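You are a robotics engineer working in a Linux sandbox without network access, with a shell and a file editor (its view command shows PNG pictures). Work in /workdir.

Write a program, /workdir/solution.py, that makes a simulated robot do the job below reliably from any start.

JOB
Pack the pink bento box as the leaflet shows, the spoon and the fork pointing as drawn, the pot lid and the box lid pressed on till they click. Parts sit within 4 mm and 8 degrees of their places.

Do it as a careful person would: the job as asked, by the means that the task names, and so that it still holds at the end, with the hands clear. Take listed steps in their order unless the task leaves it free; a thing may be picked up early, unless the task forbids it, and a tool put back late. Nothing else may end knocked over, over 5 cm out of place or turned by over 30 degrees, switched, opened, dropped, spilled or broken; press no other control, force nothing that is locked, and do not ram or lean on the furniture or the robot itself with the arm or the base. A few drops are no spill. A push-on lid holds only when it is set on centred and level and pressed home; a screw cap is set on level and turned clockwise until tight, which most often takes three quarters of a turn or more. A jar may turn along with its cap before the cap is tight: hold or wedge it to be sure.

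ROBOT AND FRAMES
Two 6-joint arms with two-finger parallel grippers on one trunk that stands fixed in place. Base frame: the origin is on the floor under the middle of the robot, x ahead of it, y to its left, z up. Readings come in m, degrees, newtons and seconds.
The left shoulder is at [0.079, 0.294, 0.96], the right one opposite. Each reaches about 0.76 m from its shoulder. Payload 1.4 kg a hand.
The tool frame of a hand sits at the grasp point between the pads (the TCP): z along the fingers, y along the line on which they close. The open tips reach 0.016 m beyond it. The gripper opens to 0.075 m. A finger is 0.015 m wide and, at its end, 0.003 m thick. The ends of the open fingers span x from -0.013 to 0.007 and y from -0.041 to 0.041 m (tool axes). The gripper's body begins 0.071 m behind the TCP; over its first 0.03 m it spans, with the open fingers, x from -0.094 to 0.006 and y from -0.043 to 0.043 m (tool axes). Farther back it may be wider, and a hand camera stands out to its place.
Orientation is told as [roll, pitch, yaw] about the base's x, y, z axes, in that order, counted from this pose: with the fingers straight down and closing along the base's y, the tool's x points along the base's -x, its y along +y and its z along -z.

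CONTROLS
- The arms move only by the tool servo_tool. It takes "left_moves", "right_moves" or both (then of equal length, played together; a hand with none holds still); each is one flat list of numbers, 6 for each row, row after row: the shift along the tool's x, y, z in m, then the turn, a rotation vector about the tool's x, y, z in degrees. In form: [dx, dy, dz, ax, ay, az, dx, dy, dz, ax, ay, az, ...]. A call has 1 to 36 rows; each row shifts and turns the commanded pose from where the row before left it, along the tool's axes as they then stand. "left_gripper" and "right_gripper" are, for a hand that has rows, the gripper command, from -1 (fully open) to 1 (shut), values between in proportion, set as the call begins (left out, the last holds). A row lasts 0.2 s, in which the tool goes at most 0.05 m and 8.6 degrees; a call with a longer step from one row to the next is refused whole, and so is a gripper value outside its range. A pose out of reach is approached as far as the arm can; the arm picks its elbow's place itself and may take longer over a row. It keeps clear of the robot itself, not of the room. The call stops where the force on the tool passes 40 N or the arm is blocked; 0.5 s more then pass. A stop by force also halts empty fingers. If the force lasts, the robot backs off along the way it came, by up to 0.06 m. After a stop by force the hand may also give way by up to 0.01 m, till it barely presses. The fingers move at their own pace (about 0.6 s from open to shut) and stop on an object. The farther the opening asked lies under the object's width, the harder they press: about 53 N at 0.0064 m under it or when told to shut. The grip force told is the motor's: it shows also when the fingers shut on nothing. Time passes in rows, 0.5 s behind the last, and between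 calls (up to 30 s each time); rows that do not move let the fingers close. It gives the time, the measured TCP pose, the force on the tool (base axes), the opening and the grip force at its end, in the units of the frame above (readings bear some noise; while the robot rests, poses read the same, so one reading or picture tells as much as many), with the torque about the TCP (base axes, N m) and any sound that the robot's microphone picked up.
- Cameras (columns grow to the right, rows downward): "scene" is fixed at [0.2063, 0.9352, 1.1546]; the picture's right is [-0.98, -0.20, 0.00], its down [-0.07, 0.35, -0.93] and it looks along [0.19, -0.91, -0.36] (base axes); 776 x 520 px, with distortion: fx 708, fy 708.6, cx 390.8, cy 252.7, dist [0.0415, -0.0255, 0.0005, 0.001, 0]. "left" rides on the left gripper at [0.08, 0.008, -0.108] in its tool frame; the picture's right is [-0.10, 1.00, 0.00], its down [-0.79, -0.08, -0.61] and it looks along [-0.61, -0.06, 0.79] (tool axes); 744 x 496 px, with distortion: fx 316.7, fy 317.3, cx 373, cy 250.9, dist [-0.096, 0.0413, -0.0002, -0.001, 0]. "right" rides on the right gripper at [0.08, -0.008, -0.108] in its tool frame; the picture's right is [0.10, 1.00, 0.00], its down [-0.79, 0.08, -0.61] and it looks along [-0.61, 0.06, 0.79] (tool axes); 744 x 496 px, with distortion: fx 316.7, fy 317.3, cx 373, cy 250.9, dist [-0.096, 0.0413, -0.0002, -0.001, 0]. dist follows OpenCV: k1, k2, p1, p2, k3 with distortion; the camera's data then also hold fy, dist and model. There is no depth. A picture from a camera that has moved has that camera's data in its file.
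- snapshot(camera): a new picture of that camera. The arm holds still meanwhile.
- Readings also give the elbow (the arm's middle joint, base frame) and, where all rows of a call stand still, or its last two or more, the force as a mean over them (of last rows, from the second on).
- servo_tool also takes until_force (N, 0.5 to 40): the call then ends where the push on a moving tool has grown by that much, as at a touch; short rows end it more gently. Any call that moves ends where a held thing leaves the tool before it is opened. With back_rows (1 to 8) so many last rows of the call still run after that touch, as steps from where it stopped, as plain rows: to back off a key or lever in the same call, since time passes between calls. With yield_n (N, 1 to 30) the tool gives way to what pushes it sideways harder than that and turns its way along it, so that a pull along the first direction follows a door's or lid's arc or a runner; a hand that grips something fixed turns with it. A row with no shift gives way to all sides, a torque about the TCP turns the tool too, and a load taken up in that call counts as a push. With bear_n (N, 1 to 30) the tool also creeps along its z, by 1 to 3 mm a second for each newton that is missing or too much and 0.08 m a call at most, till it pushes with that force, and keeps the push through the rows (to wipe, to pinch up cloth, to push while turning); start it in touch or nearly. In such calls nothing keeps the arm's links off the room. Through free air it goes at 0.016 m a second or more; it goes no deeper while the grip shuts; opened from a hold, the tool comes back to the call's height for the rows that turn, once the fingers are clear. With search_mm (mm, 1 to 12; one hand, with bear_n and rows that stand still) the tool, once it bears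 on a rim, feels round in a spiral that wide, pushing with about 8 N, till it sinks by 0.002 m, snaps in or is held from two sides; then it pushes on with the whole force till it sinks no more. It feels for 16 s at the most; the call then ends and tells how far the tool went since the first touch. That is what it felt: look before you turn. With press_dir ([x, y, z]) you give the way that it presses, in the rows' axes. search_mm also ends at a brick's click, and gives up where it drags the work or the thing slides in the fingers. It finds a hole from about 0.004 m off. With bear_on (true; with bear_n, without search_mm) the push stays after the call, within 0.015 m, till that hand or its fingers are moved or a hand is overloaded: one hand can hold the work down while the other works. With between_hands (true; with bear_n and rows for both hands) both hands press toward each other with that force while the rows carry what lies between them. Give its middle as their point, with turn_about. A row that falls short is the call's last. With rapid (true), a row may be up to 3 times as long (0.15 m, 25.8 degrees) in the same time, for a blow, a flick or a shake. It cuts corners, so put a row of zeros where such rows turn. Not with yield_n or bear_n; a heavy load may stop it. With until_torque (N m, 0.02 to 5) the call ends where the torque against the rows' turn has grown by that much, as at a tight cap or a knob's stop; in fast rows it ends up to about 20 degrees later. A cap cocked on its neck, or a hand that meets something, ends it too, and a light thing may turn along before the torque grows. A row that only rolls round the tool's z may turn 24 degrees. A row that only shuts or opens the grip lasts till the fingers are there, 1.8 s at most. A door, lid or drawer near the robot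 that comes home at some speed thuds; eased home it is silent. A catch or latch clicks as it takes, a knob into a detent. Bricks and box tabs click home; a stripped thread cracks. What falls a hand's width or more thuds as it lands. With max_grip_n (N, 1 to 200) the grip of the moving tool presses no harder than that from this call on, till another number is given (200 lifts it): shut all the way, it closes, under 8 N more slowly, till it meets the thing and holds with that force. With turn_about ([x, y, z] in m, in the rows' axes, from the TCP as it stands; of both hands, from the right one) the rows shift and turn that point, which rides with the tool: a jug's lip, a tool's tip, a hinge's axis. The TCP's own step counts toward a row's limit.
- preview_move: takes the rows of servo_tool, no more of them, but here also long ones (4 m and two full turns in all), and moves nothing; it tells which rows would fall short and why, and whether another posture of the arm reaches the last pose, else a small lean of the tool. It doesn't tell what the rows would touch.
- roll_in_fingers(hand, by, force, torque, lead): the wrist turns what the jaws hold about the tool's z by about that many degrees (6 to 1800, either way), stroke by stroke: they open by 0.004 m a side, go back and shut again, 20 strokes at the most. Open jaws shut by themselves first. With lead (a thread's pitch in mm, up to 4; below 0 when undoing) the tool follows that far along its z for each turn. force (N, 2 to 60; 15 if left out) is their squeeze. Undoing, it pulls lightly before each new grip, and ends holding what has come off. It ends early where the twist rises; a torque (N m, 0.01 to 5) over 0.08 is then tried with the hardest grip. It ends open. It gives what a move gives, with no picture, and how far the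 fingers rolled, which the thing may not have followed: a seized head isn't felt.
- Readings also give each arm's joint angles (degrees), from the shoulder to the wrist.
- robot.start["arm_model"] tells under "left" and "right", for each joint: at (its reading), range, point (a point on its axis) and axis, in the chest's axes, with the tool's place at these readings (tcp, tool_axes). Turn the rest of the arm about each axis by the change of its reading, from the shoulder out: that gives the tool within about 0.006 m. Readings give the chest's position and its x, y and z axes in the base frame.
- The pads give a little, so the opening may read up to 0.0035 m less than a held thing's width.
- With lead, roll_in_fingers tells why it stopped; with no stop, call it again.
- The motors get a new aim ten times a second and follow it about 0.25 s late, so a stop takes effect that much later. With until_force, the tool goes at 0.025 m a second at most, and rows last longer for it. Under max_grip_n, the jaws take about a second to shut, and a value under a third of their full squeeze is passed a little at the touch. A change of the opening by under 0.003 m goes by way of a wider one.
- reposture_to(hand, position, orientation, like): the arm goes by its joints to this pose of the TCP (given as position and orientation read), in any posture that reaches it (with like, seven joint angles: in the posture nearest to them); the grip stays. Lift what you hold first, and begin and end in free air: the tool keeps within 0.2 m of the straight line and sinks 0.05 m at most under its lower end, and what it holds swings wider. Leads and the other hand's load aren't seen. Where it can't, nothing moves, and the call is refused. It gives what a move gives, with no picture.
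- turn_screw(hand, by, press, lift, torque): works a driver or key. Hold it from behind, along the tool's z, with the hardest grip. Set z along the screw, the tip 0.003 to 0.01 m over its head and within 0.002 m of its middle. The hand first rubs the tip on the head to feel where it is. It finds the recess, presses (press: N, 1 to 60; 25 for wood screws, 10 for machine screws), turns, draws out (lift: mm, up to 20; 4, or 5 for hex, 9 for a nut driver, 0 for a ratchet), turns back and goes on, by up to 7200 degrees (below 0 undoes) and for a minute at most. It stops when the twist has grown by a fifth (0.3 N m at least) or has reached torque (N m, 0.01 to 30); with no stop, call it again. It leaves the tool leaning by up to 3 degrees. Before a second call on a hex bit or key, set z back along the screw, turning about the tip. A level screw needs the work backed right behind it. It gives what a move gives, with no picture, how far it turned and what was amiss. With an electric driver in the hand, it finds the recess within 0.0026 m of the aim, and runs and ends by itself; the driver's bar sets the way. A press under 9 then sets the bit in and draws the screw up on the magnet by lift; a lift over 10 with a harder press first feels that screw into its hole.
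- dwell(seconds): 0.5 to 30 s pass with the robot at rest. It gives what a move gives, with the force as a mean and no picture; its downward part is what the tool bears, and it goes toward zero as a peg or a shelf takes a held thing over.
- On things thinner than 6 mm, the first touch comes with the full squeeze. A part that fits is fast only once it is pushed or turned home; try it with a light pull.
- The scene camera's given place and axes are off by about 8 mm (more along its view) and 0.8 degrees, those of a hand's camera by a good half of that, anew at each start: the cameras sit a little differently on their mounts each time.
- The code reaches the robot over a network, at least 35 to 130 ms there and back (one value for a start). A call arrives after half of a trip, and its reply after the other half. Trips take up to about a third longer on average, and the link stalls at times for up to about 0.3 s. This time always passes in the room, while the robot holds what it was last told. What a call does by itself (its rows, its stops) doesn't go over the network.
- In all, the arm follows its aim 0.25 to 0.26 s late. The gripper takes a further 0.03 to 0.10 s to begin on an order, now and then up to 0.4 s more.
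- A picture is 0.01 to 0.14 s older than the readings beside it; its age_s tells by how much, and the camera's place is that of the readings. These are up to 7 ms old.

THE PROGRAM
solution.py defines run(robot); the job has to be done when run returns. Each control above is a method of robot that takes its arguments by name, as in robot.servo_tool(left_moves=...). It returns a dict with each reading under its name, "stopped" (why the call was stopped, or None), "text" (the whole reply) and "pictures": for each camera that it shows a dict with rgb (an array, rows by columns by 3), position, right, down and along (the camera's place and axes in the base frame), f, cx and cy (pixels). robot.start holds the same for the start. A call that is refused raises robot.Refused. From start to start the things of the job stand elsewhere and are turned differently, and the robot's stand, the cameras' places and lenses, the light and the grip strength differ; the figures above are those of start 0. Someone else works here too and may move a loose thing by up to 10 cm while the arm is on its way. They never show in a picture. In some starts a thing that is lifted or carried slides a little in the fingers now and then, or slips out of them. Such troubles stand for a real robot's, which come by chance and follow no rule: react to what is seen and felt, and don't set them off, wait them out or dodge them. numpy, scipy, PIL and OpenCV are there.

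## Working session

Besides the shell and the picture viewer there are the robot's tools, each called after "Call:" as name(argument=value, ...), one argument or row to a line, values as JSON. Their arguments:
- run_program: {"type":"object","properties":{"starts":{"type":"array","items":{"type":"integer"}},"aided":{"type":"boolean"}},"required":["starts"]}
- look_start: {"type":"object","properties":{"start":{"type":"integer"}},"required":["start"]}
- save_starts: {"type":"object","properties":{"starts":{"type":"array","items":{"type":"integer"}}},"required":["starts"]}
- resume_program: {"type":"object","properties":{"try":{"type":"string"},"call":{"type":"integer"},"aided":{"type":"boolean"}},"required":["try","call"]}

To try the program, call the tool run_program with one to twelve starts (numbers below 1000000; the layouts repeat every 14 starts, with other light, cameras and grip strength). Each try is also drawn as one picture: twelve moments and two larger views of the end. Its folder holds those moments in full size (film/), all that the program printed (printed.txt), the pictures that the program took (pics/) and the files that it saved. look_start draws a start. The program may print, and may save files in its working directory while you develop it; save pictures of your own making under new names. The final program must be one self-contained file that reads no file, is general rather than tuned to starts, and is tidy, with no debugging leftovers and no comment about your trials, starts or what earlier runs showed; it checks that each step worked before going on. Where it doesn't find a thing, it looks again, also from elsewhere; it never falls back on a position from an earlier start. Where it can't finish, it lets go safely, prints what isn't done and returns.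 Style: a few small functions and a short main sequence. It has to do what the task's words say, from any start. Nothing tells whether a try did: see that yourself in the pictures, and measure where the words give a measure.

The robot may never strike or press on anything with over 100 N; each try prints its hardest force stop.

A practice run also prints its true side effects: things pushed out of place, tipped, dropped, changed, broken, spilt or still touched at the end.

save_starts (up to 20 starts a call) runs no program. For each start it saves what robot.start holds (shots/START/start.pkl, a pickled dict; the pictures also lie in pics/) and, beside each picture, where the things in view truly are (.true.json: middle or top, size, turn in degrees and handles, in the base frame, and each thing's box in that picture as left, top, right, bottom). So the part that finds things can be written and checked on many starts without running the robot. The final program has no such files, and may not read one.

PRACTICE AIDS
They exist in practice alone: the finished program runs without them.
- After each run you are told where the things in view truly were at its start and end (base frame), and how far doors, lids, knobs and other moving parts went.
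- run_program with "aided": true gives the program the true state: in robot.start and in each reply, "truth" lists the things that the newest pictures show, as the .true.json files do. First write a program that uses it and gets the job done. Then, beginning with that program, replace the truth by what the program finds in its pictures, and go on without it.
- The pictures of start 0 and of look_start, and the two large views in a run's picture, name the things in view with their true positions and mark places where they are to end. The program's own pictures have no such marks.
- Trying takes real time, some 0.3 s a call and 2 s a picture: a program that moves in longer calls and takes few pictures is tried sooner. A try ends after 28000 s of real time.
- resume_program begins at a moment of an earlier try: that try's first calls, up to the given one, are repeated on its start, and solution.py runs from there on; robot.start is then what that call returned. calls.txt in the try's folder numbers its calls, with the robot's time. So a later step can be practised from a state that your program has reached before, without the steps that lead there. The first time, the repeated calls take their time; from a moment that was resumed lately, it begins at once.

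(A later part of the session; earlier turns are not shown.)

```bash
cd /workdir/tmp; ls; wc -l src/*.py; cat src/a_geom.py src/b_shapes.py src/b2_arm.py
```

```text
a.txt
arms14.pkl
arms15.pkl
arms16.pkl
arms17.pkl
arms18.pkl
arms19.pkl
b.txt
base.py
base2.py
build.py
cal.py
cal2.py
cal3.py
cal_a.pkl
cal_b.pkl
det14.pkl
det17.pkl
dev.py
exp.py
finger.pkl
finger.py
fit0.py
harness.py
i1.pkl
i2.pkl
kin.py
leaf.pkl
leaf.py
leaf2.py
lst.py
m0.png
m1.png
m2.png
models.py
mont.py
obs.pkl
obs.py
src
t.py
t2.py
t3.py
t4.py
t5.py
t6.py
tools.pkl
vis.py
x1.py
x2.py
x3.py
x4.py
  123 src/a_geom.py
   50 src/b2_arm.py
   95 src/b_shapes.py
  182 src/c_vision.py
  150 src/d_arm.py
   93 src/e2_scene.py
   68 src/e_scene.py
  114 src/f_plan.py
  206 src/g_skills.py
 1081 total
"""Packs the bento box as the leaflet shows.

Poses are 4x4 matrices and lengths are metres. A thing's frame lies in the middle of its
underside. Things are found by fitting their outlines to pictures of the hand cameras.
"""
from collections import namedtuple
from functools import cache
from itertools import islice, product

import cv2
import numpy as np
from numpy.linalg import inv, norm
from scipy.optimize import least_squares
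from scipy.spatial import ConvexHull
from scipy.spatial.transform import Rotation

MM = 0.001
TABLE = 0.745
WORK_AREA = (0.17, 0.95, 0.7)  # nearest and farthest x, widest y
UP = np.array([0.0, 0.0, 1.0])
DOWNWARD = np.diag([-1.0, 1.0, -1.0, 1.0])


# ---------------------------------------------------------------- geometry

def frame(x=0.0, y=0.0, z=0.0, roll=0.0, pitch=0.0, yaw=0.0):
    pose = np.eye(4)
    pose[:3, :3] = Rotation.from_euler('xyz', [roll, pitch, yaw], degrees=True).as_matrix()
    pose[:3, 3] = x, y, z
    return pose


def motion(step):
    """The pose for a shift and a rotation vector."""
    pose = np.eye(4)
    pose[:3, :3] = cv2.Rodrigues(np.array(step[3:], float))[0]
    pose[:3, 3] = step[:3]
    return pose


def step_of(pose):
    return np.r_[pose[:3, 3], Rotation.from_matrix(pose[:3, :3]).as_rotvec()]


def apply(pose, points):
    return np.asarray(points) @ pose[:3, :3].T + pose[:3, 3]


def unit(vectors):
    return vectors / (norm(vectors, axis=-1, keepdims=True) + 1e-12)


def wrap(degrees, period=360):
    return (degrees + period / 2) % period - period / 2


def yaw_of(pose):
    return np.degrees(np.arctan2(pose[1, 0] - pose[0, 1], pose[0, 0] + pose[1, 1]))


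def slant(pose):
    return np.degrees(np.arccos(np.clip(pose[2, 2], -1, 1)))


def levelled(pose):
    return frame(*pose[:3, 3], yaw=yaw_of(pose))


def pointing(x, y, z, yaw, tilt=0.0, lean=0.0):
    """A tool pose: the fingers point down, tilted ahead and leaning to the left."""
    return frame(x, y, z, yaw=yaw) @ frame(roll=lean) @ frame(pitch=-tilt) @ DOWNWARD


def angles_of(tool):
    """Yaw, tilt and lean of a tool pose."""
    yaw, lean, pitch = Rotation.from_matrix((tool @ DOWNWARD)[:3, :3]).as_euler('ZXY', degrees=True)
    return np.array([yaw, -pitch, lean])


def raised(pose, height):
    return frame(z=height) @ pose


def ring(length, width, radius, z, x=0.0, y=0.0, steps=10):
    """A level rounded rectangle, anticlockwise; given in mm."""
    angle = np.radians(np.arange(4)[:, None] * 90 + np.linspace(0, 90, steps if radius else 1))
    corner = np.array([[1, 1], [-1, 1], [-1, -1], [1, -1]]) * [length / 2 - radius, width / 2 - radius]
    xy = corner[:, None] + radius * np.stack([np.cos(angle), np.sin(angle)], -1) + [x, y]
    return np.c_[xy.reshape(-1, 2), np.full(angle.size, z)] * MM


def disc(diameter, z):
    return ring(diameter, diameter, diameter / 2, z)


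def solid(corners):
    """The 22 planes, repeated as needed, that bound a convex body with few faces."""
    return np.resize(np.unique(ConvexHull(corners).equations.round(6), axis=0), (22, 4))


def block(length, width, radius, low, high, x=0.0, y=0.0):
    return solid(np.vstack([ring(length, width, radius, z, x, y, steps=5) for z in (low, high)]))


def walls(length, width, radius, thickness, height):
    rings = [ring(length - 2 * cut, width - 2 * cut, radius - cut, z, steps=3) for cut in (0, thickness) for z in (0, height)]
    return [solid(np.vstack([r[[i - 1, i]] for r in rings])) for i in range(12) if norm(rings[0][i] - rings[0][i - 1]) > MM]


def gap(solids, points):
    """About how far each point lies outside the nearest of the solids."""
    return (points @ solids[..., :3].reshape(-1, 3).T + solids[..., 3].ravel()).reshape(
        *points.shape[:-1], *solids.shape[:2]).max(-1).min(-1)


def blocked(solids, eye, points):
    """Whether a solid stands between the eye and each point."""
    start = solids @ np.r_[eye, 1]
    end = np.tensordot(np.c_[points + 4 * MM * unit(eye - points), np.ones(len(points))], solids, (1, 2))
    cross = start / (start - end + 1e-12)
    enter = np.where(start > 0, np.where(end > 0, 9, cross), 0).max(2)
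    leave = np.where((start <= 0) & (end > 0), cross, 1).min(2)
    return (enter < leave).any(1)


# ---------------------------------------------------------------- the things

ANY = (-999, 999)
COLOURS = {  # ranges of hue (degrees), saturation and value
    'pink': ((-40, 15), (0.3, 9), (0.15, 9)),
    'teal': ((60, 196), (0.15, 9), (0.12, 9)),
    'blue': ((170, 250), (0.18, 9), (0.08, 9)),
    'green': ((52, 190), (0.3, 9), (0.07, 9)),
    'yellow': ((33, 64), (0.58, 9), (0.12, 9)),
    'orange': ((17, 35), (0.68, 9), (0.2, 9)),
    'red': ((-30, 20), (0.62, 9), (0.12, 9)),
    'wood': ((16, 42), (0.2, 0.65), (0.3, 9)),
    'cream': (ANY, (-9, 0.4), (0.2, 9)),
    'white': (ANY, (-9, 0.3), (0.22, 9)),
    'dark': (ANY, ANY, (-9, 0.32)),
    'black': (ANY, ANY, (-9, 0.2)),
}
WOOD = np.array([1.0, 0.797, 0.58])

# An edge is the 'outline' of a convex body, a given 'border' of a coloured patch,
# or the 'rim' or 'inner' edge of the top of a wall.
Edge = namedtuple('Edge', 'kind colour corners')
# size and corner radius in mm; period: the turn in degrees after which it looks the same
Kind = namedtuple('Kind', 'size corner period colours edges')


def body(colour, *rings):
    return Edge('outline', colour, np.vstack(rings))


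def prism(colour, length, width, radius, low, high, x=0.0, bevel=0.0):
    return body(colour, *[ring(length - 2 * cut, width - 2 * cut, radius - cut, z, x) for cut, z in
                          ((bevel, low), (0, low + bevel), (0, high - bevel), (bevel, high))])


def handle(colour):
    return prism(colour, 86, 14, 7, 0, 11.6, x=18.3, bevel=1.5)


SHEET = frame(x=-0.1255, roll=63) @ frame(y=0.1485)  # the leaflet's face, from under its last drawing
KINDS = {
    'box': Kind((176, 116, 58), 18, 180, ['pink'], [
        body('pink', ring(173, 113, 16.5, 0), ring(176, 116, 18, 1.5), ring(176, 116, 18, 58)),
        Edge('rim', 'pink', ring(176, 116, 18, 58)), Edge('inner', 'pink', ring(170, 110, 15, 58))]),
    'long divider': Kind((109, 11, 36), 0, 180, ['white'], [prism('white', 109, 3, 0, 0, 36)]),
    'short divider': Kind((82, 3, 36), 0, 180, ['teal'], [prism('teal', 82, 3, 0, 0, 36)]),
    'roll': Kind((34, 34, 28), 17, 0, ['black', 'white'], [
        prism('black', 33.8, 33.8, 16.9, 0, 28, bevel=0.5), Edge('border', 'white', disc(32, 28))]),
    'pot': Kind((32, 32, 21), 16, 0, ['white', 'black'], [
        prism('white', 32, 32, 16, 0, 21, bevel=0.6), Edge('inner', 'white', disc(26, 21))]),
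    'cup': Kind((44, 44, 22), 22, 0, ['yellow'], [
        body('yellow', disc(35.5, 0), disc(43.5, 22)), Edge('inner', 'yellow', disc(39.5, 22))]),
    'pot lid': Kind((34, 34, 16), 17, 0, ['green'], [
        body('green', disc(24, 0), disc(34, 6), disc(34, 13.5), disc(30, 15.5))]),
    'tomato': Kind((27, 27, 24), 13.5, 0, ['red'], [
        body('red', *[disc(27 * np.cos(a), 12 + 12.5 * np.sin(a)) for a in np.radians(np.arange(-75, 76, 15))])]),
    'deck': Kind((168, 108, 17), 14, 180, ['cream'], [body('cream', ring(168, 108, 14, 3))]),
    'fork': Kind((122, 22, 12), 7, 360, ['orange'], [handle('orange'), prism('orange', 37, 22, 0, 4.5, 8, x=-42.5)]),
    'spoon': Kind((123, 26, 12), 7, 360, ['blue'], [
        handle('blue'), body('blue', disc(25.5, 7.5) * [1.45, 1, 1] - [43 * MM, 0, 0])]),
    'lid': Kind((185, 125, 27), 22, 180, ['teal'], [
        body('teal', ring(184, 124, 22, 0), ring(184, 124, 22, 8.5), ring(176, 116, 18, 12.5)),
        body('white', ring(52, 16, 8, 12.5), ring(52, 16, 8, 25.3), ring(49, 13, 6.5, 26.8))]),
    'blue tray': Kind((260, 300, 14), 17, 180, ['blue'], [prism('blue', 260, 300, 17, 0, 13, bevel=1.5)]),
    'yellow tray': Kind((260, 300, 12), 17, 180, ['yellow'], [prism('yellow', 260, 300, 17, 0, 11.5, bevel=1.5)]),
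    'leaflet': Kind((101, 32, 72), 0, 360, ['teal'], [body('teal', apply(SHEET, ring(101, 69.5, 12, 0, 125.5, -102)))]),
}
SOLIDS = {name: [block(*kind.size[:2], kind.corner, 0, kind.size[2])] for name, kind in KINDS.items()} | {
    'box': walls(176, 116, 18, 3, 58),
    'long divider': [block(109, 3, 0, 0, 36), block(8, 11, 0, 0, 36)],
    'cup': walls(44, 44, 22, 2, 22),
    'deck': [block(168, 108, 14, 0, 3), block(44, 6, 0, 0, 17),
             *[block(4, 3, 0, 0, 9, x, y) for x, y in product((-16, 16), (-39.5, -20.5, 20.5, 39.5))]],
    'fork': [block(86, 14, 7, 0, 12, x=18.3), block(37, 22, 0, 0, 8, x=-42.5)],
    'spoon': [block(86, 14, 7, 0, 12, x=18.3), block(37, 26, 12, 0, 8, x=-43)],
    'lid': [block(184, 124, 22, 0, 12.5), block(52, 16, 8, 0, 27)],
    'blue tray': walls(260, 300, 17, 5, 13),
    'yellow tray': walls(260, 300, 17, 5, 12),
    'leaflet': [block(420, 297, 0, -120, 0) @ inv(SHEET)],
}


class Thing:
    def __init__(self, name, pose):
        self.name, self.kind, self.pose = name, KINDS[name], pose

    def solids(self):
        return np.array(SOLIDS[self.name]) @ inv(self.pose)

    def corners(self):
        if self.name == 'leaflet':
            return apply(self.pose @ SHEET, ring(430, 300, 0, 0))
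        return apply(self.pose, np.vstack([edge.corners for edge in self.kind.edges]))


# ---------------------------------------------------------------- the arms' build

SHOULDER_AHEAD, UPPER_ARM, FOREARM, WRIST_LINK = 0.02, 0.264, 0.2523, 0.0742
WRIST_IN_TOOL = np.array([-0.044, 0.0, -0.1665])
JOINT_RANGES = np.array([[-26, 175], [16, 158], [-72, 99.5], [-85, 85], [-113, 113]])  # rise, bend, wrist, swing, roll
OPEN = 0.075
# Slices through one finger in tool axes and mm: z, x from and to, thickness at these two
FINGER = [(16, -5.4, 6.8, 2.5, 2.8), (-11, -29, 7, 5, 7.4), (-35, -50, 7.2, 12, 17.2), (-48, -88, 7.3, 16, 22.5),
          (-58, -88, 7.4, 27, 27)]
PALM = [((-95, 7), (-45, 45), (-100, -58)), ((-100, -15), (-32, 32), (-200, -100)), ((70, 102), (-22, 22), (-130, -100))]
Posture = namedtuple('Posture', 'slack points axes')


def posture(base, tool):
    """The degrees left to the nearest joint limit at a tool pose, and the joints' points and axes."""
    wrist = apply(tool, WRIST_IN_TOOL)
    out = unit((wrist - base) * [1, 1, 0])
    side = np.array([-out[1], out[0], 0])
    swing = tool[:3, 2] @ side
    link = unit(tool[:3, 2] - swing * side)
    shoulder, knuckle = base + SHOULDER_AHEAD * out, wrist - WRIST_LINK * link
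    span = knuckle - shoulder
    cosine = (span @ span - UPPER_ARM ** 2 - FOREARM ** 2) / (2 * UPPER_ARM * FOREARM)
    bend = np.arccos(np.clip(cosine, -1, 1))
    rise = np.arctan2(span[2], span @ out) + np.arctan2(FOREARM * np.sin(bend), UPPER_ARM + FOREARM * np.cos(bend))
    elbow = shoulder + UPPER_ARM * (np.cos(rise) * out + np.sin(rise) * UP)
    hinge = np.cross(link, side)
    angles = np.degrees([rise, bend, rise - bend - np.arctan2(link[2], link @ out), np.arcsin(swing),
                         np.arctan2(hinge @ tool[:3, 1], -hinge @ tool[:3, 0])])
    slack = min((angles - JOINT_RANGES[:, 0]).min(), (JOINT_RANGES[:, 1] - angles).min())
    return Posture(slack, np.array([base, shoulder, elbow, knuckle, wrist, wrist]),
                   np.array([UP, side, side, side, hinge, tool[:3, 2]]))


def hand_parts(opening):
    """The eight corners of each convex part of a hand, in tool axes."""
    slices = [np.array([(back, 0, z), (back, thin, z), (front, 0, z), (front, thick, z)]) * MM + [0, opening / 2, 0]
              for z, back, front, thin, thick in FINGER]
    fingers = [np.vstack(pair) * [1, side, 1] for pair in zip(slices, slices[1:]) for side in (1, -1)]
    return fingers + [np.array(list(product(*spans)))[[0, 2, 4, 6, 1, 3, 5, 7]] * MM for spans in PALM]


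@cache
def hand_points(opening):
    """Points along the edges of a hand's parts, closest together near the fingertips."""
    ends = [(0, 4), (1, 5), (2, 6), (3, 7), (0, 2), (1, 3), (4, 6), (5, 7)]
    return np.vstack([np.linspace(part[a], part[b], 14 if i < 4 and a % 2 and a + 4 == b else 5)
                      for i, part in enumerate(hand_parts(opening)) for a, b in ends])
```

```bash
cd /workdir/tmp; cat src/c_vision.py src/d_arm.py
```

```text
# ---------------------------------------------------------------- vision

Fit = namedtuple('Fit', 'pose score seen covariance')


def doubt(across, height, slanting, turning):
    """The covariance of a pose that may be off by so many mm and degrees."""
    return np.diag(np.r_[np.array([across, across, height]) * MM, np.radians([slanting, slanting, turning])] ** 2)


def tint(rgb, colour):
    """How well each pixel has the named colour, from 0 to 1."""
    hsv = cv2.cvtColor(np.clip(rgb / 255, 0, 1).astype('f4'), cv2.COLOR_RGB2HSV)
    values = (hsv[..., 0] + 60) % 360 - 60, hsv[..., 1], hsv[..., 2]
    result = 1
    for value, (low, high), soft in zip(values, COLOURS[colour], (4, 0.08, 0.06)):
        result = result * np.clip(np.minimum(value - low, high - value) / soft + 0.5, 0, 1)
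    return result


class View:
    """A picture of a hand camera, with the camera's pose and the pixels that are hidden."""

    def __init__(self, picture, pose, gains=1):
        self.rgb = (picture['rgb'] * gains).astype('f4')
        self.focal = np.array([picture['f'], picture['fy']])
        self.centre = np.array([picture['cx'], picture['cy']])
        self.dist = np.array(picture['dist'], float)
        self.pose = pose
        self.free = np.zeros(self.rgb.shape[:2], 'u1')
        self.free[4:-4, 4:-4] = 1
        self.blockers = np.zeros((0, 22, 4))
        self.layers = {}

    def layer(self, colour):
        if colour not in self.layers:
            self.layers[colour] = tint(self.rgb, colour)
        return self.layers[colour]

    def project(self, points):
        local = apply(inv(self.pose), points)
        xy = local[..., :2] / np.maximum(local[..., 2:], 1e-3)
        x, y = xy[..., 0], xy[..., 1]
        k1, k2, p1, p2, _ = self.dist
        r2 = np.minimum(x * x + y * y, 4)
        shear = 2 * np.clip(x * y, -2, 2)
        bent = xy * (1 + k1 * r2 + k2 * r2 * r2)[..., None] + np.stack(
            [p1 * shear + p2 * (r2 + 2 * np.minimum(x * x, 4)), p2 * shear + p1 * (r2 + 2 * np.minimum(y * y, 4))], -1)
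        return np.clip(bent * self.focal + self.centre, -5000, 5000)

    def read(self, layer, pixels):
        column, row = np.moveaxis(np.rint(pixels).astype(int), -1, 0)
        return layer[np.clip(row, 0, layer.shape[0] - 1), np.clip(column, 0, layer.shape[1] - 1)]

    def sees(self, points, others=()):
        inside = (abs(self.project(points) - self.centre) < self.centre - 12).all(1)
        return inside & ~blocked(np.concatenate([self.blockers, *others]), self.pose[:3, 3], points)

    def hide(self, corners):
        """Leaves what this convex body covers out of searches."""
        hull = cv2.convexHull(self.project(outline(corners, self.pose[:3, 3])[0]).astype('i4'))
        cv2.fillConvexPoly(self.free, hull, 0)
        cv2.polylines(self.free, [hull], True, 0, 7)


def trace(corners, eye, most=300):
    """Points along a closed line, evenly spaced as seen from the eye, and its direction there."""
    edges = np.roll(corners, -1, 0) - corners
    sight = unit(corners - eye)
    length = norm(np.roll(sight, -1, 0) - sight, axis=1) + 1e-9
    end = np.cumsum(length)
    count = int(np.clip(end[-1] / 0.008, 32, most))
    at = (np.arange(count) + 0.5) * end[-1] / count
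    i = np.searchsorted(end, at)
    return corners[i] + edges[i] * (1 - (end[i] - at) / length[i])[:, None], unit(edges[i])


def outline(corners, eye, most=300):
    """The silhouette of a convex body, anticlockwise as seen from the eye."""
    ahead = unit(unit(corners - eye).mean(0))
    side = unit(np.cross(ahead, [0.31, 0.17, 0.93]))
    local = (corners - eye) @ np.c_[side, np.cross(side, ahead), ahead]
    flat = local[:, :2] / np.maximum(local[:, 2:], 1e-3)
    return trace(corners[cv2.convexHull(flat.astype('f4'), returnPoints=False).ravel()], eye, most)


def edge_marks(view, pose, edge, reach, others):
    """Scans across one edge of a model. Gives its points, their normals, and the marks on each scan."""
    eye = (inv(pose) @ view.pose)[:3, 3]
    points, along = (outline if edge.kind == 'outline' else trace)(edge.corners, eye)
    if edge.kind == 'rim':
        facing = (np.cross(along, UP) * unit(eye - points)).sum(1) > 0.12
        points, along = points[facing], along[facing]
    pixels = view.project(apply(pose, points))
    tangent = unit(view.project(apply(pose, points + 1e-4 * along)) - pixels)
    shown = view.sees(apply(pose, points), others)
    points, pixels, tangent = points[shown], pixels[shown], tangent[shown]
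    normal = tangent[:, ::-1] * [-1, 1]
    offset = np.arange(-reach - 2.5, reach + 2.6, 0.5)
    if not len(points):
        return points, normal, *np.zeros((2, 0, len(offset) - 10)), shown
    scan = pixels[:, None] + normal[:, None] * offset[:, None]
    rgb = sum(cv2.remap(view.rgb, (scan + k * tangent[:, None]).astype('f4'), None, cv2.INTER_CUBIC,
                        borderMode=cv2.BORDER_REPLICATE) for k in (-1, 0, 1)) / 3
    member = tint(rgb, edge.colour)
    inside, outside = member[:, 1:-9], member[:, 9:-1]
    light = (np.maximum(rgb, 0) / 255) ** 2.2
    change = (light[:, 2:] - light[:, :-2])[:, 3:-3]
    if edge.kind in ('outline', 'border'):
        steep, plausible = norm(change, axis=2), inside * (1 - 0.97 * outside)
    elif edge.kind == 'rim':
        steep, plausible = np.maximum(-change.sum(2), 0) / 1.7, 0.7 * inside * outside
    else:
        steep, plausible = norm(change, axis=2), 0.7 * outside
    before, peak, after = steep[:, :-2], steep[:, 1:-1], steep[:, 2:]
    faint = 0.055 * (abs(rgb).max(2)[:, 5:-5] / 255 + 0.17) ** 2.2
    weight = plausible * (peak >= before) * (peak > after) * peak ** 2 / (peak ** 2 + faint ** 2)
    place = offset[5:-5] + 0.25 * np.clip((before - after) / np.minimum(before - 2 * peak + after, -1e-9), -1, 1)
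    weight *= view.read(view.free, scan[:, 5:-5]) >= view.read(view.free, pixels)[:, None]
    return points, normal, place + (pixels * normal).sum(1)[:, None], weight, shown


def fit(view, edges, guess, covariance, reach=12, others=()):
    """Refines a pose till the model's edges lie on the picture's.

    The covariance is that of the guess, along and about its own axes; others are solids in the way.
    """
    prior = inv(covariance)
    pose = guess
    for span in [s for s in (48, 24, 24, 12, 12, 6, 3, 2) if s <= reach]:
        marks = [edge_marks(view, pose, e, span, others) for e in edges if span < 12 or e.kind in ('outline', 'border')]
        points, normal, place, weight, shown = map(np.concatenate, zip(*marks))
        if len(points) < 8:
            return Fit(guess, 0.0, 0.0, covariance)
        for blur in span * np.array([0.6, 0.45, 0.35, 0.3]):
            across = [(view.project(apply(pose, points + 1e-5 * d)) * normal).sum(1) for d in np.eye(4, 3, -1)]
            slope = (np.array(across[1:]) - across[0]).T / 1e-5
            jacobian = np.c_[slope, np.cross(points, slope)]
            miss = place - across[0][:, None]
            match = weight * np.exp(-0.5 * (miss / blur) ** 2)
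            share = match / (match.sum(1, keepdims=True) + 0.1) / (0.8 + 0.5 * blur) ** 2
            information = jacobian.T @ (jacobian * share.sum(1, keepdims=True)) + prior
            pull = jacobian.T @ (share * miss).sum(1) - prior @ step_of(inv(guess) @ pose)
            pose = pose @ motion(np.linalg.solve(information, pull))
    score = np.minimum((weight * np.exp(-0.5 * miss ** 2)).max(1) / 0.6, 1).mean()
    return Fit(pose, score, shown.mean(), inv(information))


def candidates(view, kind, centre, radius):
    """Upright poses near the centre where the thing's colour fills its footprint, the best first."""
    bodies = [edge.corners for edge in kind.edges if edge.colour == kind.colours[0] and edge.kind == 'outline']
    step = np.clip(kind.size[0] / 30, 2.5, 8) * MM
    half = int(kind.size[0] * 0.75 * MM / step) + 4
    radius += half * step
    x = np.arange(max(centre[0] - radius, WORK_AREA[0]), min(centre[0] + radius, WORK_AREA[1]), step)
    y = np.arange(max(centre[1] - radius, -WORK_AREA[2]), min(centre[1] + radius, WORK_AREA[2]), step)
    grid = np.stack(np.meshgrid(x, y, [centre[2]]), -1)[:, :, 0]
    layer = np.max([view.layer(colour) for colour in kind.colours], 0)
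    filled = shown = 1
    for height in (bodies[0][:, 2].min() + 4 * MM, bodies[0][:, 2].max() - 4 * MM):
        pixels = view.project(grid + UP * height).astype('f4')
        filled = np.minimum(filled, cv2.remap(layer, pixels, None, cv2.INTER_LINEAR))
        shown = np.minimum(shown, cv2.remap(view.free, pixels, None, cv2.INTER_NEAREST))
    signed = ((2 * filled - 1) * shown).astype('f4')
    yaws, scores = np.arange(0, kind.period or 1, 6), []
    for yaw in yaws:
        shape = np.zeros((2 * half + 1,) * 2, 'u1')
        for corners in bodies:
            cells = apply(frame(yaw=yaw), corners)[:, :2] / step + half
            cv2.fillConvexPoly(shape, cv2.convexHull(np.rint(16 * cells).astype('i4')), 1, shift=4)
        inside = (shape - cv2.erode(shape, None, iterations=3)).astype('f4')
        outside = (cv2.dilate(shape, None, iterations=3) - cv2.dilate(shape, None)).astype('f4')
        scores.append(cv2.filter2D(signed, -1, inside / inside.sum() - outside / outside.sum(),
                                   borderType=cv2.BORDER_CONSTANT) / 2)
    scores = np.array(scores) * (norm(grid - centre, axis=2) < radius - half * step)
    while scores.max() > 0.25:
        turn, row, column = np.unravel_index(scores.argmax(), scores.shape)
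        yield frame(*grid[row, column], yaw=yaws[turn])
        near = norm(grid - grid[row, column], axis=2) < max(0.02, kind.size[0] * MM / 3)
        scores[(abs(wrap(yaws - yaws[turn])) < (90 if kind.period == 360 else 999))[:, None, None] & near] = 0


# ---------------------------------------------------------------- an arm

TRAVEL_HEIGHT = TABLE + 0.135
GAIN = [0.4]
FRICTION = np.radians([0.12, 0.78, 0.4, 0.4, 0.3, 0.35])  # how far a moving joint trails its command
STIFFNESS = np.array([80, 80, 80, 10, 10, 10])  # N m a radian
Shot = namedtuple('Shot', 'arm picture hands')  # hands: each arm's read pose and opening


class Trouble(Exception):
    """A step did not work."""


class Arm:
    """One arm with its camera. Poses are true ones, unless they are called read."""

    def __init__(self, robot, name, state):
        self.robot, self.name, self.state = robot, name, state
        self.side = 1 if name == 'left' else -1
        self.base = np.array([0.06, 0.3 * self.side, 0.96])
        along, right = unit(np.array([[-0.609, -0.06 * self.side, 0.791], [-0.0977 * self.side, 0.9952, 0]]))
        self.mount = frame(0.08, 0.008 * self.side, -0.108)
        self.mount[:3, :3] = Rotation.from_matrix(np.c_[right, np.cross(along, right), along]).as_matrix()
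        self.errors = np.zeros(9)  # of the joints' readings, and a shift
        self.trail = np.zeros(6)  # how far the joints are behind their commands
        self.gains = np.ones(3)
        self.other = None

    def reading(self, what):
        return self.state[f'{self.name}_{what}']

    @property
    def read_pose(self):
        return frame(*self.reading('position'), *self.reading('orientation')) @ DOWNWARD

    @property
    def pose(self):
        return self.corrected(self.read_pose)

    @property
    def opening(self):
        return self.reading('gripper_width')

    def leverage(self, read):
        """How each of the errors shifts and turns the tool."""
        _, points, axes = posture(self.base, read)
        return np.c_[np.r_[np.cross(axes, read[:3, 3] - points).T, axes.T], np.eye(6, 3)]

    def corrected(self, read, change=None):
        change = self.leverage(read) @ self.errors if change is None else change
        pose = motion(change) @ read
        pose[:3, 3] = read[:3, 3] + change[:3]
        return pose

    def aim(self, pose):
        """What the readings tell when the tool is truly at the pose."""
        read = pose
        for _ in range(3):
            read = self.corrected(pose, -self.leverage(read) @ self.errors)
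        return read

    def slack(self, pose):
        return posture(self.base, self.corrected(pose, -self.leverage(pose) @ self.errors)).slack

    def drawn_in(self, pose):
        """The pose, moved toward the shoulder till the arm reaches it with ease."""
        inward = frame(*unit((self.base - pose[:3, 3]) * [1, 1, 0]) * 0.005)
        for steps in range(50):
            nearer = np.linalg.matrix_power(inward, steps) @ pose
            if self.slack(nearer) > 5:
                return nearer
        return pose

    def send(self, rows, opening=None, **options):
        if opening is not None:
            options[f'{self.name}_gripper'] = float(np.clip(1 - 2 * opening / OPEN, -1, 1))
        for first in range(0, len(rows), 36):
            moves = np.ravel(rows[first:first + 36]).tolist()
            self.state.update(self.robot.servo_tool(**{f'{self.name}_moves': moves}, **options))
            if self.state['stopped']:
                return False
        return True

    def joint_step(self, start, end):
        change = np.r_[(end - start)[:3, 3], step_of(end @ inv(start))[3:]]
        return np.linalg.lstsq(self.leverage(start)[:, :6], change, 1e-3)[0]

    def command(self, read):
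        """What to command for the joints to come to rest at a pose."""
        return self.corrected(read, self.leverage(read)[:, :6] @ self.trail)

    def follow(self, *poses, stride=0.045, touching=False, push=0, **options):
        """Moves in straight lines, allowing for the joints' friction; tells whether nothing stopped it.

        Where it may be touching something, a miss is not taken for a drift. It ends pushing down by so many N.
        """
        reached = self.read_pose
        commands = [self.command(reached)]
        for goal in map(self.aim, poses):
            load = -push * self.leverage(goal)[2, :6] / STIFFNESS
            self.trail = FRICTION * np.clip((self.joint_step(reached, goal) + load) / (0.3 * FRICTION), -1, 1)
            commands += [self.command(reached)] * (len(poses) == 1)
            self.trail += load
            commands.append(self.command(goal))
            reached = goal
        rows = []
        for start, end in zip(commands, commands[1:]):
            step = step_of(inv(start) @ end)
            count = int(max(norm(step[:3]) / stride, np.degrees(norm(step[3:])) / 8)) + 1
            rows += [np.r_[step[:3] @ motion(step * i / count)[:3, :3], np.degrees(step[3:])] / count for i in range(count)]
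        done = self.send(rows, **options)
        miss = self.joint_step(self.read_pose, reached)
        self.trail = done * (self.trail + (miss if touching or push else GAIN[0] * np.clip(miss, -FRICTION, FRICTION)))
        return done

    def polar(self, pose):
        x, y, _ = pose[:3, 3] - self.base
        return np.r_[np.hypot(x, y), np.arctan2(y, x), pose[2, 3], angles_of(pose)]

    def travel(self, *goals, **options):
        """Goes up, round the shoulder above all things, and down through the goals."""
        start, end = self.polar(self.pose), self.polar(goals[0])
        above = [np.r_[p[:2], max(p[2], TRAVEL_HEIGHT), p[3:]] for p in (start, end)]
        if abs(start[1] - end[1]) > 0.15:
            above[1:1] = [np.r_[min(p[0], 0.5), p[1:]] for p in above]
        way = [p for a, b in zip(above, above[1:])
               for p in np.linspace(a, b, int((abs(b - a) / [0.04, 0.08, 0.04, 7, 7, 7]).max()) + 2)[:-1]]
        way = [pointing(self.base[0] + r * np.cos(a), self.base[1] + r * np.sin(a), *rest) for r, a, *rest in way + above[-1:]]
        return self.follow(*map(self.drawn_in, way), *goals, **options)

    def park(self):
        self.travel(pointing(0.25, 0.33 * self.side, 1.0, 0, 10))

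    def shoot(self):
        picture = self.robot.snapshot(camera=self.name)['pictures'][self.name]
        return Shot(self, picture, {arm: (arm.read_pose, arm.opening) for arm in (self, self.other)})

    def view(self, shot=None):
        """A new picture, or the given one, with both hands marked as being in the way."""
        shot = shot or self.shoot()
        tools = {arm: arm.corrected(read) for arm, (read, _) in shot.hands.items()}
        view = View(shot.picture, tools[self] @ self.mount, self.gains)
        parts = [apply(tools[arm], part) for arm, (_, opening) in shot.hands.items() for part in hand_parts(opening)]
        parts = [part for part in parts if apply(inv(view.pose), part)[:, 2].min() > 0.01]
        view.blockers = np.array([solid(part) for part in parts])
        for part in parts:
            view.hide(part)
        return view
```

```bash
cd /workdir/tmp; cat src/e_scene.py src/e2_scene.py src/f_plan.py
```

```text
# ---------------------------------------------------------------- calibration

SURVEY = [(0.27, 0.36, 1.02, 10, 0), (0.45, 0.36, 1.03, 8, 20), (0.43, 0.17, 1.03, -25, 20),
          (0.39, 0.25, 1.0, -75, 10), (0.28, 0.15, 1.02, -35, 3)]  # of the left hand: x, y, z, yaw, tilt
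FINGER_OUTLINE = np.array([(7.25, 21.2, -45), (6.95, 7.44, -11.2), (6.8, 2.76, 16), (6.8, 0, 16), (-5.4, 0, 16),
                           (-31.1, 0.9, -14)]) * MM + [0, OPEN / 2, 0]
LANDMARKS = ['box', 'deck', 'lid', 'blue tray', 'yellow tray']
MIDDLE = np.array([0.5, 0.0, TABLE + 2 * MM])


def calibrate_camera(arm, shots):
    """Finds how the camera sits from the outlines of the open fingers, and its colour cast from the table."""
    picture = dict(shots[0].picture, rgb=np.mean([shot.picture['rgb'] for shot in shots], 0))
    edges = [Edge('border', 'dark', apply(inv(arm.mount), (FINGER_OUTLINE * [1, side, 1])[::side])) for side in (1, -1)]
    view = View(picture, np.eye(4), 150 / np.median(picture['rgb'].max(2)))
    fits = [fit(view, edges, frame(x, y), doubt(5, 5, 0.3, 0.3)) for x, y in product((-0.006, 0, 0.006), repeat=2)]
    arm.mount = arm.mount @ inv(max(fits, key=lambda f: f.score).pose)
    view = arm.view(shots[0])
    table = np.array(list(product(np.arange(0.33, 0.7, 0.005), np.arange(-0.3, 0.55, 0.005) * arm.side, [TABLE])))
    colours = view.read(view.rgb, view.project(table[view.sees(table)]))
    colours = colours[tint(colours[None], 'wood')[0] > 0.5]
    gains = WOOD / np.median(colours / colours[:, :1], 0)
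    arm.gains = gains / gains.max()


def quality(found):
    return found.score * min(found.seen / 0.8, 1)


def sightings(view, name, covariance, centre=MIDDLE, radius=0.7, most=3):
    kind = KINDS[name]
    return [fit(view, kind.edges, guess, covariance, 12 if kind.size[0] > 100 else 6)
            for guess in islice(candidates(view, kind, centre, radius), most)]


def calibrate_arms(arms, shots):
    """Finds the joints' errors with which the large things lie level and alike in all pictures."""
    seen, places = [], {}
    for shot in shots:
        view, read = shot.arm.view(shot), shot.hands[shot.arm][0]
        for name in LANDMARKS:
            best = max(sightings(view, name, doubt(20, 15, 4, 8), most=2), key=quality, default=None)
            if best and quality(best) > 0.68 and best.seen > 0.6:
                weight = np.linalg.cholesky(inv(4 * best.covariance + doubt(1, 1, 0.25, 0.25))).T
                seen.append((shot.arm, read, shot.arm.leverage(read), name, inv(shot.arm.corrected(read)) @ best.pose, weight))
                places.setdefault(name, []).append(np.r_[best.pose[:2, 3], yaw_of(best.pose)])
    names = list(places)
    nearest = [min(p, key=lambda a: norm(np.array(p)[:, :2] - a[:2], axis=1).sum()) for p in places.values()]

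    def misfit(values):
        errors = dict(zip(arms, values[:18].reshape(2, 9)))
        poses = {name: frame(x, y, TABLE + 4 * MM * (name in ('deck', 'lid')), yaw=np.degrees(turn))
                 for name, (x, y, turn) in zip(names, values[18:].reshape(-1, 3))}
        misses = []
        for arm, read, leverage, name, relative, weight in seen:
            miss = inv(arm.corrected(read, leverage @ errors[arm]) @ relative) @ poses[name]
            misses.append(weight @ step_of(miss if miss[0, 0] > 0 else miss @ frame(yaw=180)))
        for arm in arms:
            misses += [errors[arm][:6] / np.radians([0.5, 0.5, 0.7, 4, 3, 3]), resting[arm] @ errors[arm] / (2.5 * MM)]
        return np.concatenate(misses)

    resting = {arm: arm.leverage(pointing(0.3, arm.base[1], 0.97, 0))[:3] for arm in arms}
    guess = np.r_[arms[0].errors, arms[1].errors, np.ravel(np.array(nearest) * [1, 1, np.pi / 180])]
    values = least_squares(misfit, guess, loss='soft_l1', f_scale=2, x_scale=0.01, max_nfev=25).x
    for arm, errors in zip(arms, values[:18].reshape(2, 9)):
        arm.errors = errors


# ---------------------------------------------------------------- the scene

SEARCH_ORDER = ['leaflet', 'blue tray', 'yellow tray', 'box', 'lid', 'deck', 'roll', 'tomato', 'cup', 'short divider',
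                'pot lid', 'fork', 'spoon', 'pot', 'long divider']
FAR_AWAY = block(1, 1, 0, 0, 1)[None]


def bear_side(view, box, others):
    """Evidence that the bear, which is yellower than the box, is on the wall toward -y."""
    evidence = 0
    for turn in (0, 180):
        wall = box.pose @ frame(yaw=turn) @ frame(y=-0.058, z=0.028)
        eye = (inv(wall) @ view.pose)[:3, 3]
        spots = apply(wall, [(x + dx, 0, dz) for x in (0, -0.03, 0.03) for dx, dz in product((-0.004, 0, 0.004), repeat=2)])
        if -eye[1] > 0.15 * norm(eye) and view.sees(spots, [others]).all():
            red, green, blue = view.read(view.rgb, view.project(spots)).reshape(3, 9, 3).mean(1).T
            hue = 60 * (green - blue) / np.maximum(red - np.minimum(green, blue), 1)
            evidence += (-1 if turn else 1) * -eye[1] / norm(eye) ** 2 * np.clip(hue[0] - hue[1:].mean() - 6, -6, 6)
    return evidence


class Scene:
    """The arms, and the things as they were last seen."""

    def __init__(self, robot):
        state = dict(robot.start)
        self.arms = left, right = [Arm(robot, name, state) for name in ('left', 'right')]
        left.other, right.other = right, left
        self.things = []

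    def named(self, name):
        return [thing for thing in self.things if thing.name == name]

    @property
    def box(self):
        return self.named('box')[0]

    def solids(self, near, within, *but):
        """The solids of the things about a point."""
        return np.concatenate([FAR_AWAY] + [
            thing.solids() for thing in self.things if thing not in but and
            (thing.name == 'leaflet' or norm(thing.pose[:2, 3] - near[:2]) < within + thing.kind.size[0] * 0.8 * MM)])

    def standing(self, pose):
        """The pose set upright on the table or on a tray."""
        on_tray = any((abs((inv(tray.pose) @ pose)[:2, 3]) < [0.13, 0.15]).all()
                      for tray in self.named('blue tray') + self.named('yellow tray'))
        return frame(*pose[:2, 3], TABLE + 4 * MM * on_tray, yaw=yaw_of(pose))

    def tour(self, poses):
        shots = []
        for arm in self.arms:
            arm.other.park()
            for x, y, z, yaw, tilt in poses:
                arm.travel(pointing(x, y * arm.side, z, yaw * arm.side, tilt), opening=OPEN)
                shots.append(arm.shoot())
            arm.park()
        return shots

    def gather(self, views, name):
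        """Adds the things of a kind that are still missing and that the pictures agree on."""
        missing = (4 if name == 'roll' else 1) - len(self.named(name))
        found = [(quality(f) ** 4 / norm(f.pose[:3, 3] - view.pose[:3, 3]) ** 2, f) for view in views if missing
                 for f in sightings(view, name, doubt(10, 3, 0.7, 6), most=missing + 2) if quality(f) > 0.5]

        def support(pose):
            return [(weight, f.pose) for weight, f in found if norm(f.pose[:2, 3] - pose[:2, 3]) < 0.018
                    and abs(wrap(yaw_of(f.pose) - yaw_of(pose), KINDS[name].period or 1)) < 20]

        for _, best in sorted(found, key=lambda item: -item[0] - sum(weight for weight, _ in support(item[1].pose))):
            taken = [thing for thing in self.things if 'tray' not in thing.name and 'tray' not in name
                     and gap(thing.solids(), best.pose[None, :3, 3] + 3 * MM * UP)[0] < 4 * MM]
            if missing and quality(best) > 0.6 and not taken:
                weights, poses = zip(*support(best.pose))
                pose = frame(*np.average(poses, 0, weights)[:3, 3], yaw=yaw_of(best.pose))
                self.things.append(Thing(name, self.standing(pose)))
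                missing -= 1

    def take_stock(self, shots):
        views = [shot.arm.view(shot) for shot in shots]
        for name in SEARCH_ORDER:
            self.gather(views, name)
            for thing, view in product(self.named(name), views):
                if name in ('leaflet', 'box', 'lid', 'deck', 'roll'):
                    view.hide(thing.corners())
        return views

    def orient_box(self, views):
        box = self.box
        if sum(bear_side(view, box, self.solids(box.pose[:3, 3], 0.2, box)) for view in views) < 0:
            box.pose = box.pose @ frame(yaw=180)


# ---------------------------------------------------------------- planning

HOVER = 0.06
# How a thing is held: width in mm, grip in N, how far the closing fingers may twist and tip it,
# and spots for the fingertips in its frame (x, y, z in mm, heading)
Hold = namedtuple('Hold', 'width force twist tip spots')
HOLDS = {
    'box': Hold(3, 40, 0, 0, [(0, 56.5, 43, 0), (0, -56.5, 43, 0), (86.5, 0, 43, 90), (-86.5, 0, 43, 90)]),
    'long divider': Hold(3, 40, 50, 7, [(18, 0, 22, 0), (-18, 0, 22, 0)]),
    'short divider': Hold(3, 40, 30, 7, [(0, 0, 22, 0)]),
    'roll': Hold(34, 10, 0, 0, [(0, 0, 16, 0)]),
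    'pot': Hold(32, 15, 0, 0, [(0, 0, 8, 0)]),
    'cup': Hold(43, 10, 0, 0, [(0, 0, 11, 0)]),
    'pot lid': Hold(34, 20, 0, 0, [(0, 0, 4, 0)]),
    'tomato': Hold(27, 8, 0, 0, [(0, 0, 6, 0)]),
    'deck': Hold(6, 40, 0, 7, [(0, 0, 5, 0)]),
    'fork': Hold(14, 25, 30, 7, [(0, 0, 2.5, 0)]),
    'spoon': Hold(14, 25, 30, 7, [(0, 0, 2.5, 0)]),
    'lid': Hold(16, 40, 10, 7, [(0, 0, 14.5, 0)]),
}
# A way to hold a thing that is at a given pose: the tool goes to pose @ turn @ grasp
Way = namedtuple('Way', 'cost arm grasp turn opening')
Move = namedtuple('Move', 'cost pick place')


def cost_of(option):
    return option.cost


def grasps(name):
    """Tool poses in the thing's frame, each with its spot and its cost."""
    for (x, y, z, heading), back, tilt in product(HOLDS[name].spots, (0, 180), range(0, 61, 5)):
        if KINDS[name].period or not back:
            spot = frame(x * MM, y * MM, (z + 4 * np.cos(np.radians(tilt)) + 6.8 * np.sin(np.radians(tilt))) * MM)
            yield spot @ pointing(0, 0, 0, heading + back, tilt) @ frame(z=-0.012), spot, ((tilt - 18) / 25) ** 2


def turns(name, picking):
    """The turns of a thing that do no harm, each with its cost and the hand's opening, the cheapest first."""
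    hold, period = HOLDS[name], KINDS[name].period
    if picking and period:
        angles = product(range(-hold.twist, hold.twist + 1, 10), {0, hold.tip, -hold.tip})
        options = [(4 * (yaw / (hold.twist + 1)) ** 2 + abs(yaw) / 10 + abs(roll) / 4, frame(roll=roll, yaw=yaw), abs(yaw) * 0.6)
                   for yaw, roll in angles]
    else:
        options = [(0, frame(yaw=yaw), 0) for yaw in range(0, 360, 360 if name == 'box' else period or 10)]
    margins = ((0, 22), (2, 8)) if picking else ((0, 4),)
    return sorted(((cost + extra, turn, min((hold.width + wider + margin) * MM, OPEN))
                   for (cost, turn, wider), (extra, margin) in product(options, margins)), key=lambda item: item[0])


def strain(arm, tool, points, solids):
    """How awkward a tool pose is, being near the joints' limits or near other things."""
    slack = arm.slack(tool)
    if slack < 2 or arm.slack(raised(tool, HOVER)) < 0:
        return np.inf
    hand = apply(tool, points)
    room = min(gap(solids, hand).min(), hand[points[:, 2] < -0.04, 2].min() - TABLE - 4 * MM) / MM
    return (max(20 - slack, 0) / 9) ** 2 + 2 / slack + (max(8 - room, 0) / 4) ** 2 + 3 * max(-room, 0)


def ways(scene, thing, pose, picking):
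    """For each arm and grasp, the best way to pick the thing up from the pose, or to set it down there."""
    solids, options, result = scene.solids(pose[:3, 3], 0.2, thing), turns(thing.name, picking), []
    for arm, (grasp, spot, cost) in product(scene.arms, grasps(thing.name)):
        best = Way(np.inf, arm, grasp, None, None)
        for extra, turn, opening in options:
            if cost + extra + 0.05 >= best.cost:
                break
            turn = spot @ turn @ inv(spot) if picking else turn
            total = cost + extra + strain(arm, pose @ turn @ grasp, hand_points(opening), solids)
            best = min(best, Way(total, arm, grasp, turn, opening), key=cost_of)
        result.append(best)
    return result


def best_move(picks, places):
    return min((Move(pick.cost + place.cost, pick, place) for pick, place in zip(picks, places)), key=cost_of)


def free_pose(scene, thing, yaws, wanted):
    """An upright pose on the table or on a tray, with room about it, near the wanted place and the first yaw."""
    step = 5 * MM
    grid = np.stack(np.meshgrid(np.arange(0.18, 0.7, step), np.arange(-0.55, 0.55, step), [TABLE + 9 * MM]), -1)[:, :, 0]
    table = ConvexHull(np.vstack([other.corners()[:, :2] for other in scene.things if other.name != 'leaflet'])).equations
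    room = np.minimum(np.array([gap(scene.solids(MIDDLE, 1, thing), row) for row in grid[:, None].reshape(10, -1, 3)]).reshape(
        grid.shape[:2]), 0.02 - (grid[..., :2] @ table[:, :2].T + table[:, 2]).max(2)).astype('f4')
    costs = []
    for yaw in yaws:
        shape = np.zeros((51, 51), 'u1')
        cells = apply(frame(yaw=yaw), ring(*thing.kind.size[:2], thing.kind.corner, 0))[:, :2] / step + 25
        cv2.fillConvexPoly(shape, np.rint(cells).astype('i4'), 1)
        least = cv2.erode(room, shape, borderValue=0)
        costs.append(norm(grid[..., :2] - wanted, axis=2) + abs(yaw - yaws[0]) * MM - 3 * np.minimum(least, 0.035) + (least < 6 * MM))
    turn, row, column = np.unravel_index(np.argmin(costs), np.shape(costs))
    return scene.standing(frame(*grid[row, column], yaw=yaws[turn]))


def plan(scene, thing, goal):
    """The move to the goal, or to a stop on the way where the thing can be taken anew; and that stop."""
    picks, places = ways(scene, thing, thing.pose, True), ways(scene, thing, goal, False)
    best, stop = best_move(picks, places), None
    total = best.cost
    for y, yaw in product((0.15, -0.15, 0), range(0, thing.kind.period or 1, 45)):
        if total > min(picks, key=cost_of).cost + min(places, key=cost_of).cost + 5:
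            pose = free_pose(scene, thing, [yaw], (0.41, y))
            first = best_move(picks, ways(scene, thing, pose, False))
            if first.cost + 4 < total:
                cost = first.cost + best_move(ways(scene, thing, pose, True), places).cost + 4
                if cost < total:
                    best, stop, total = first, pose, cost
    return best, stop
```

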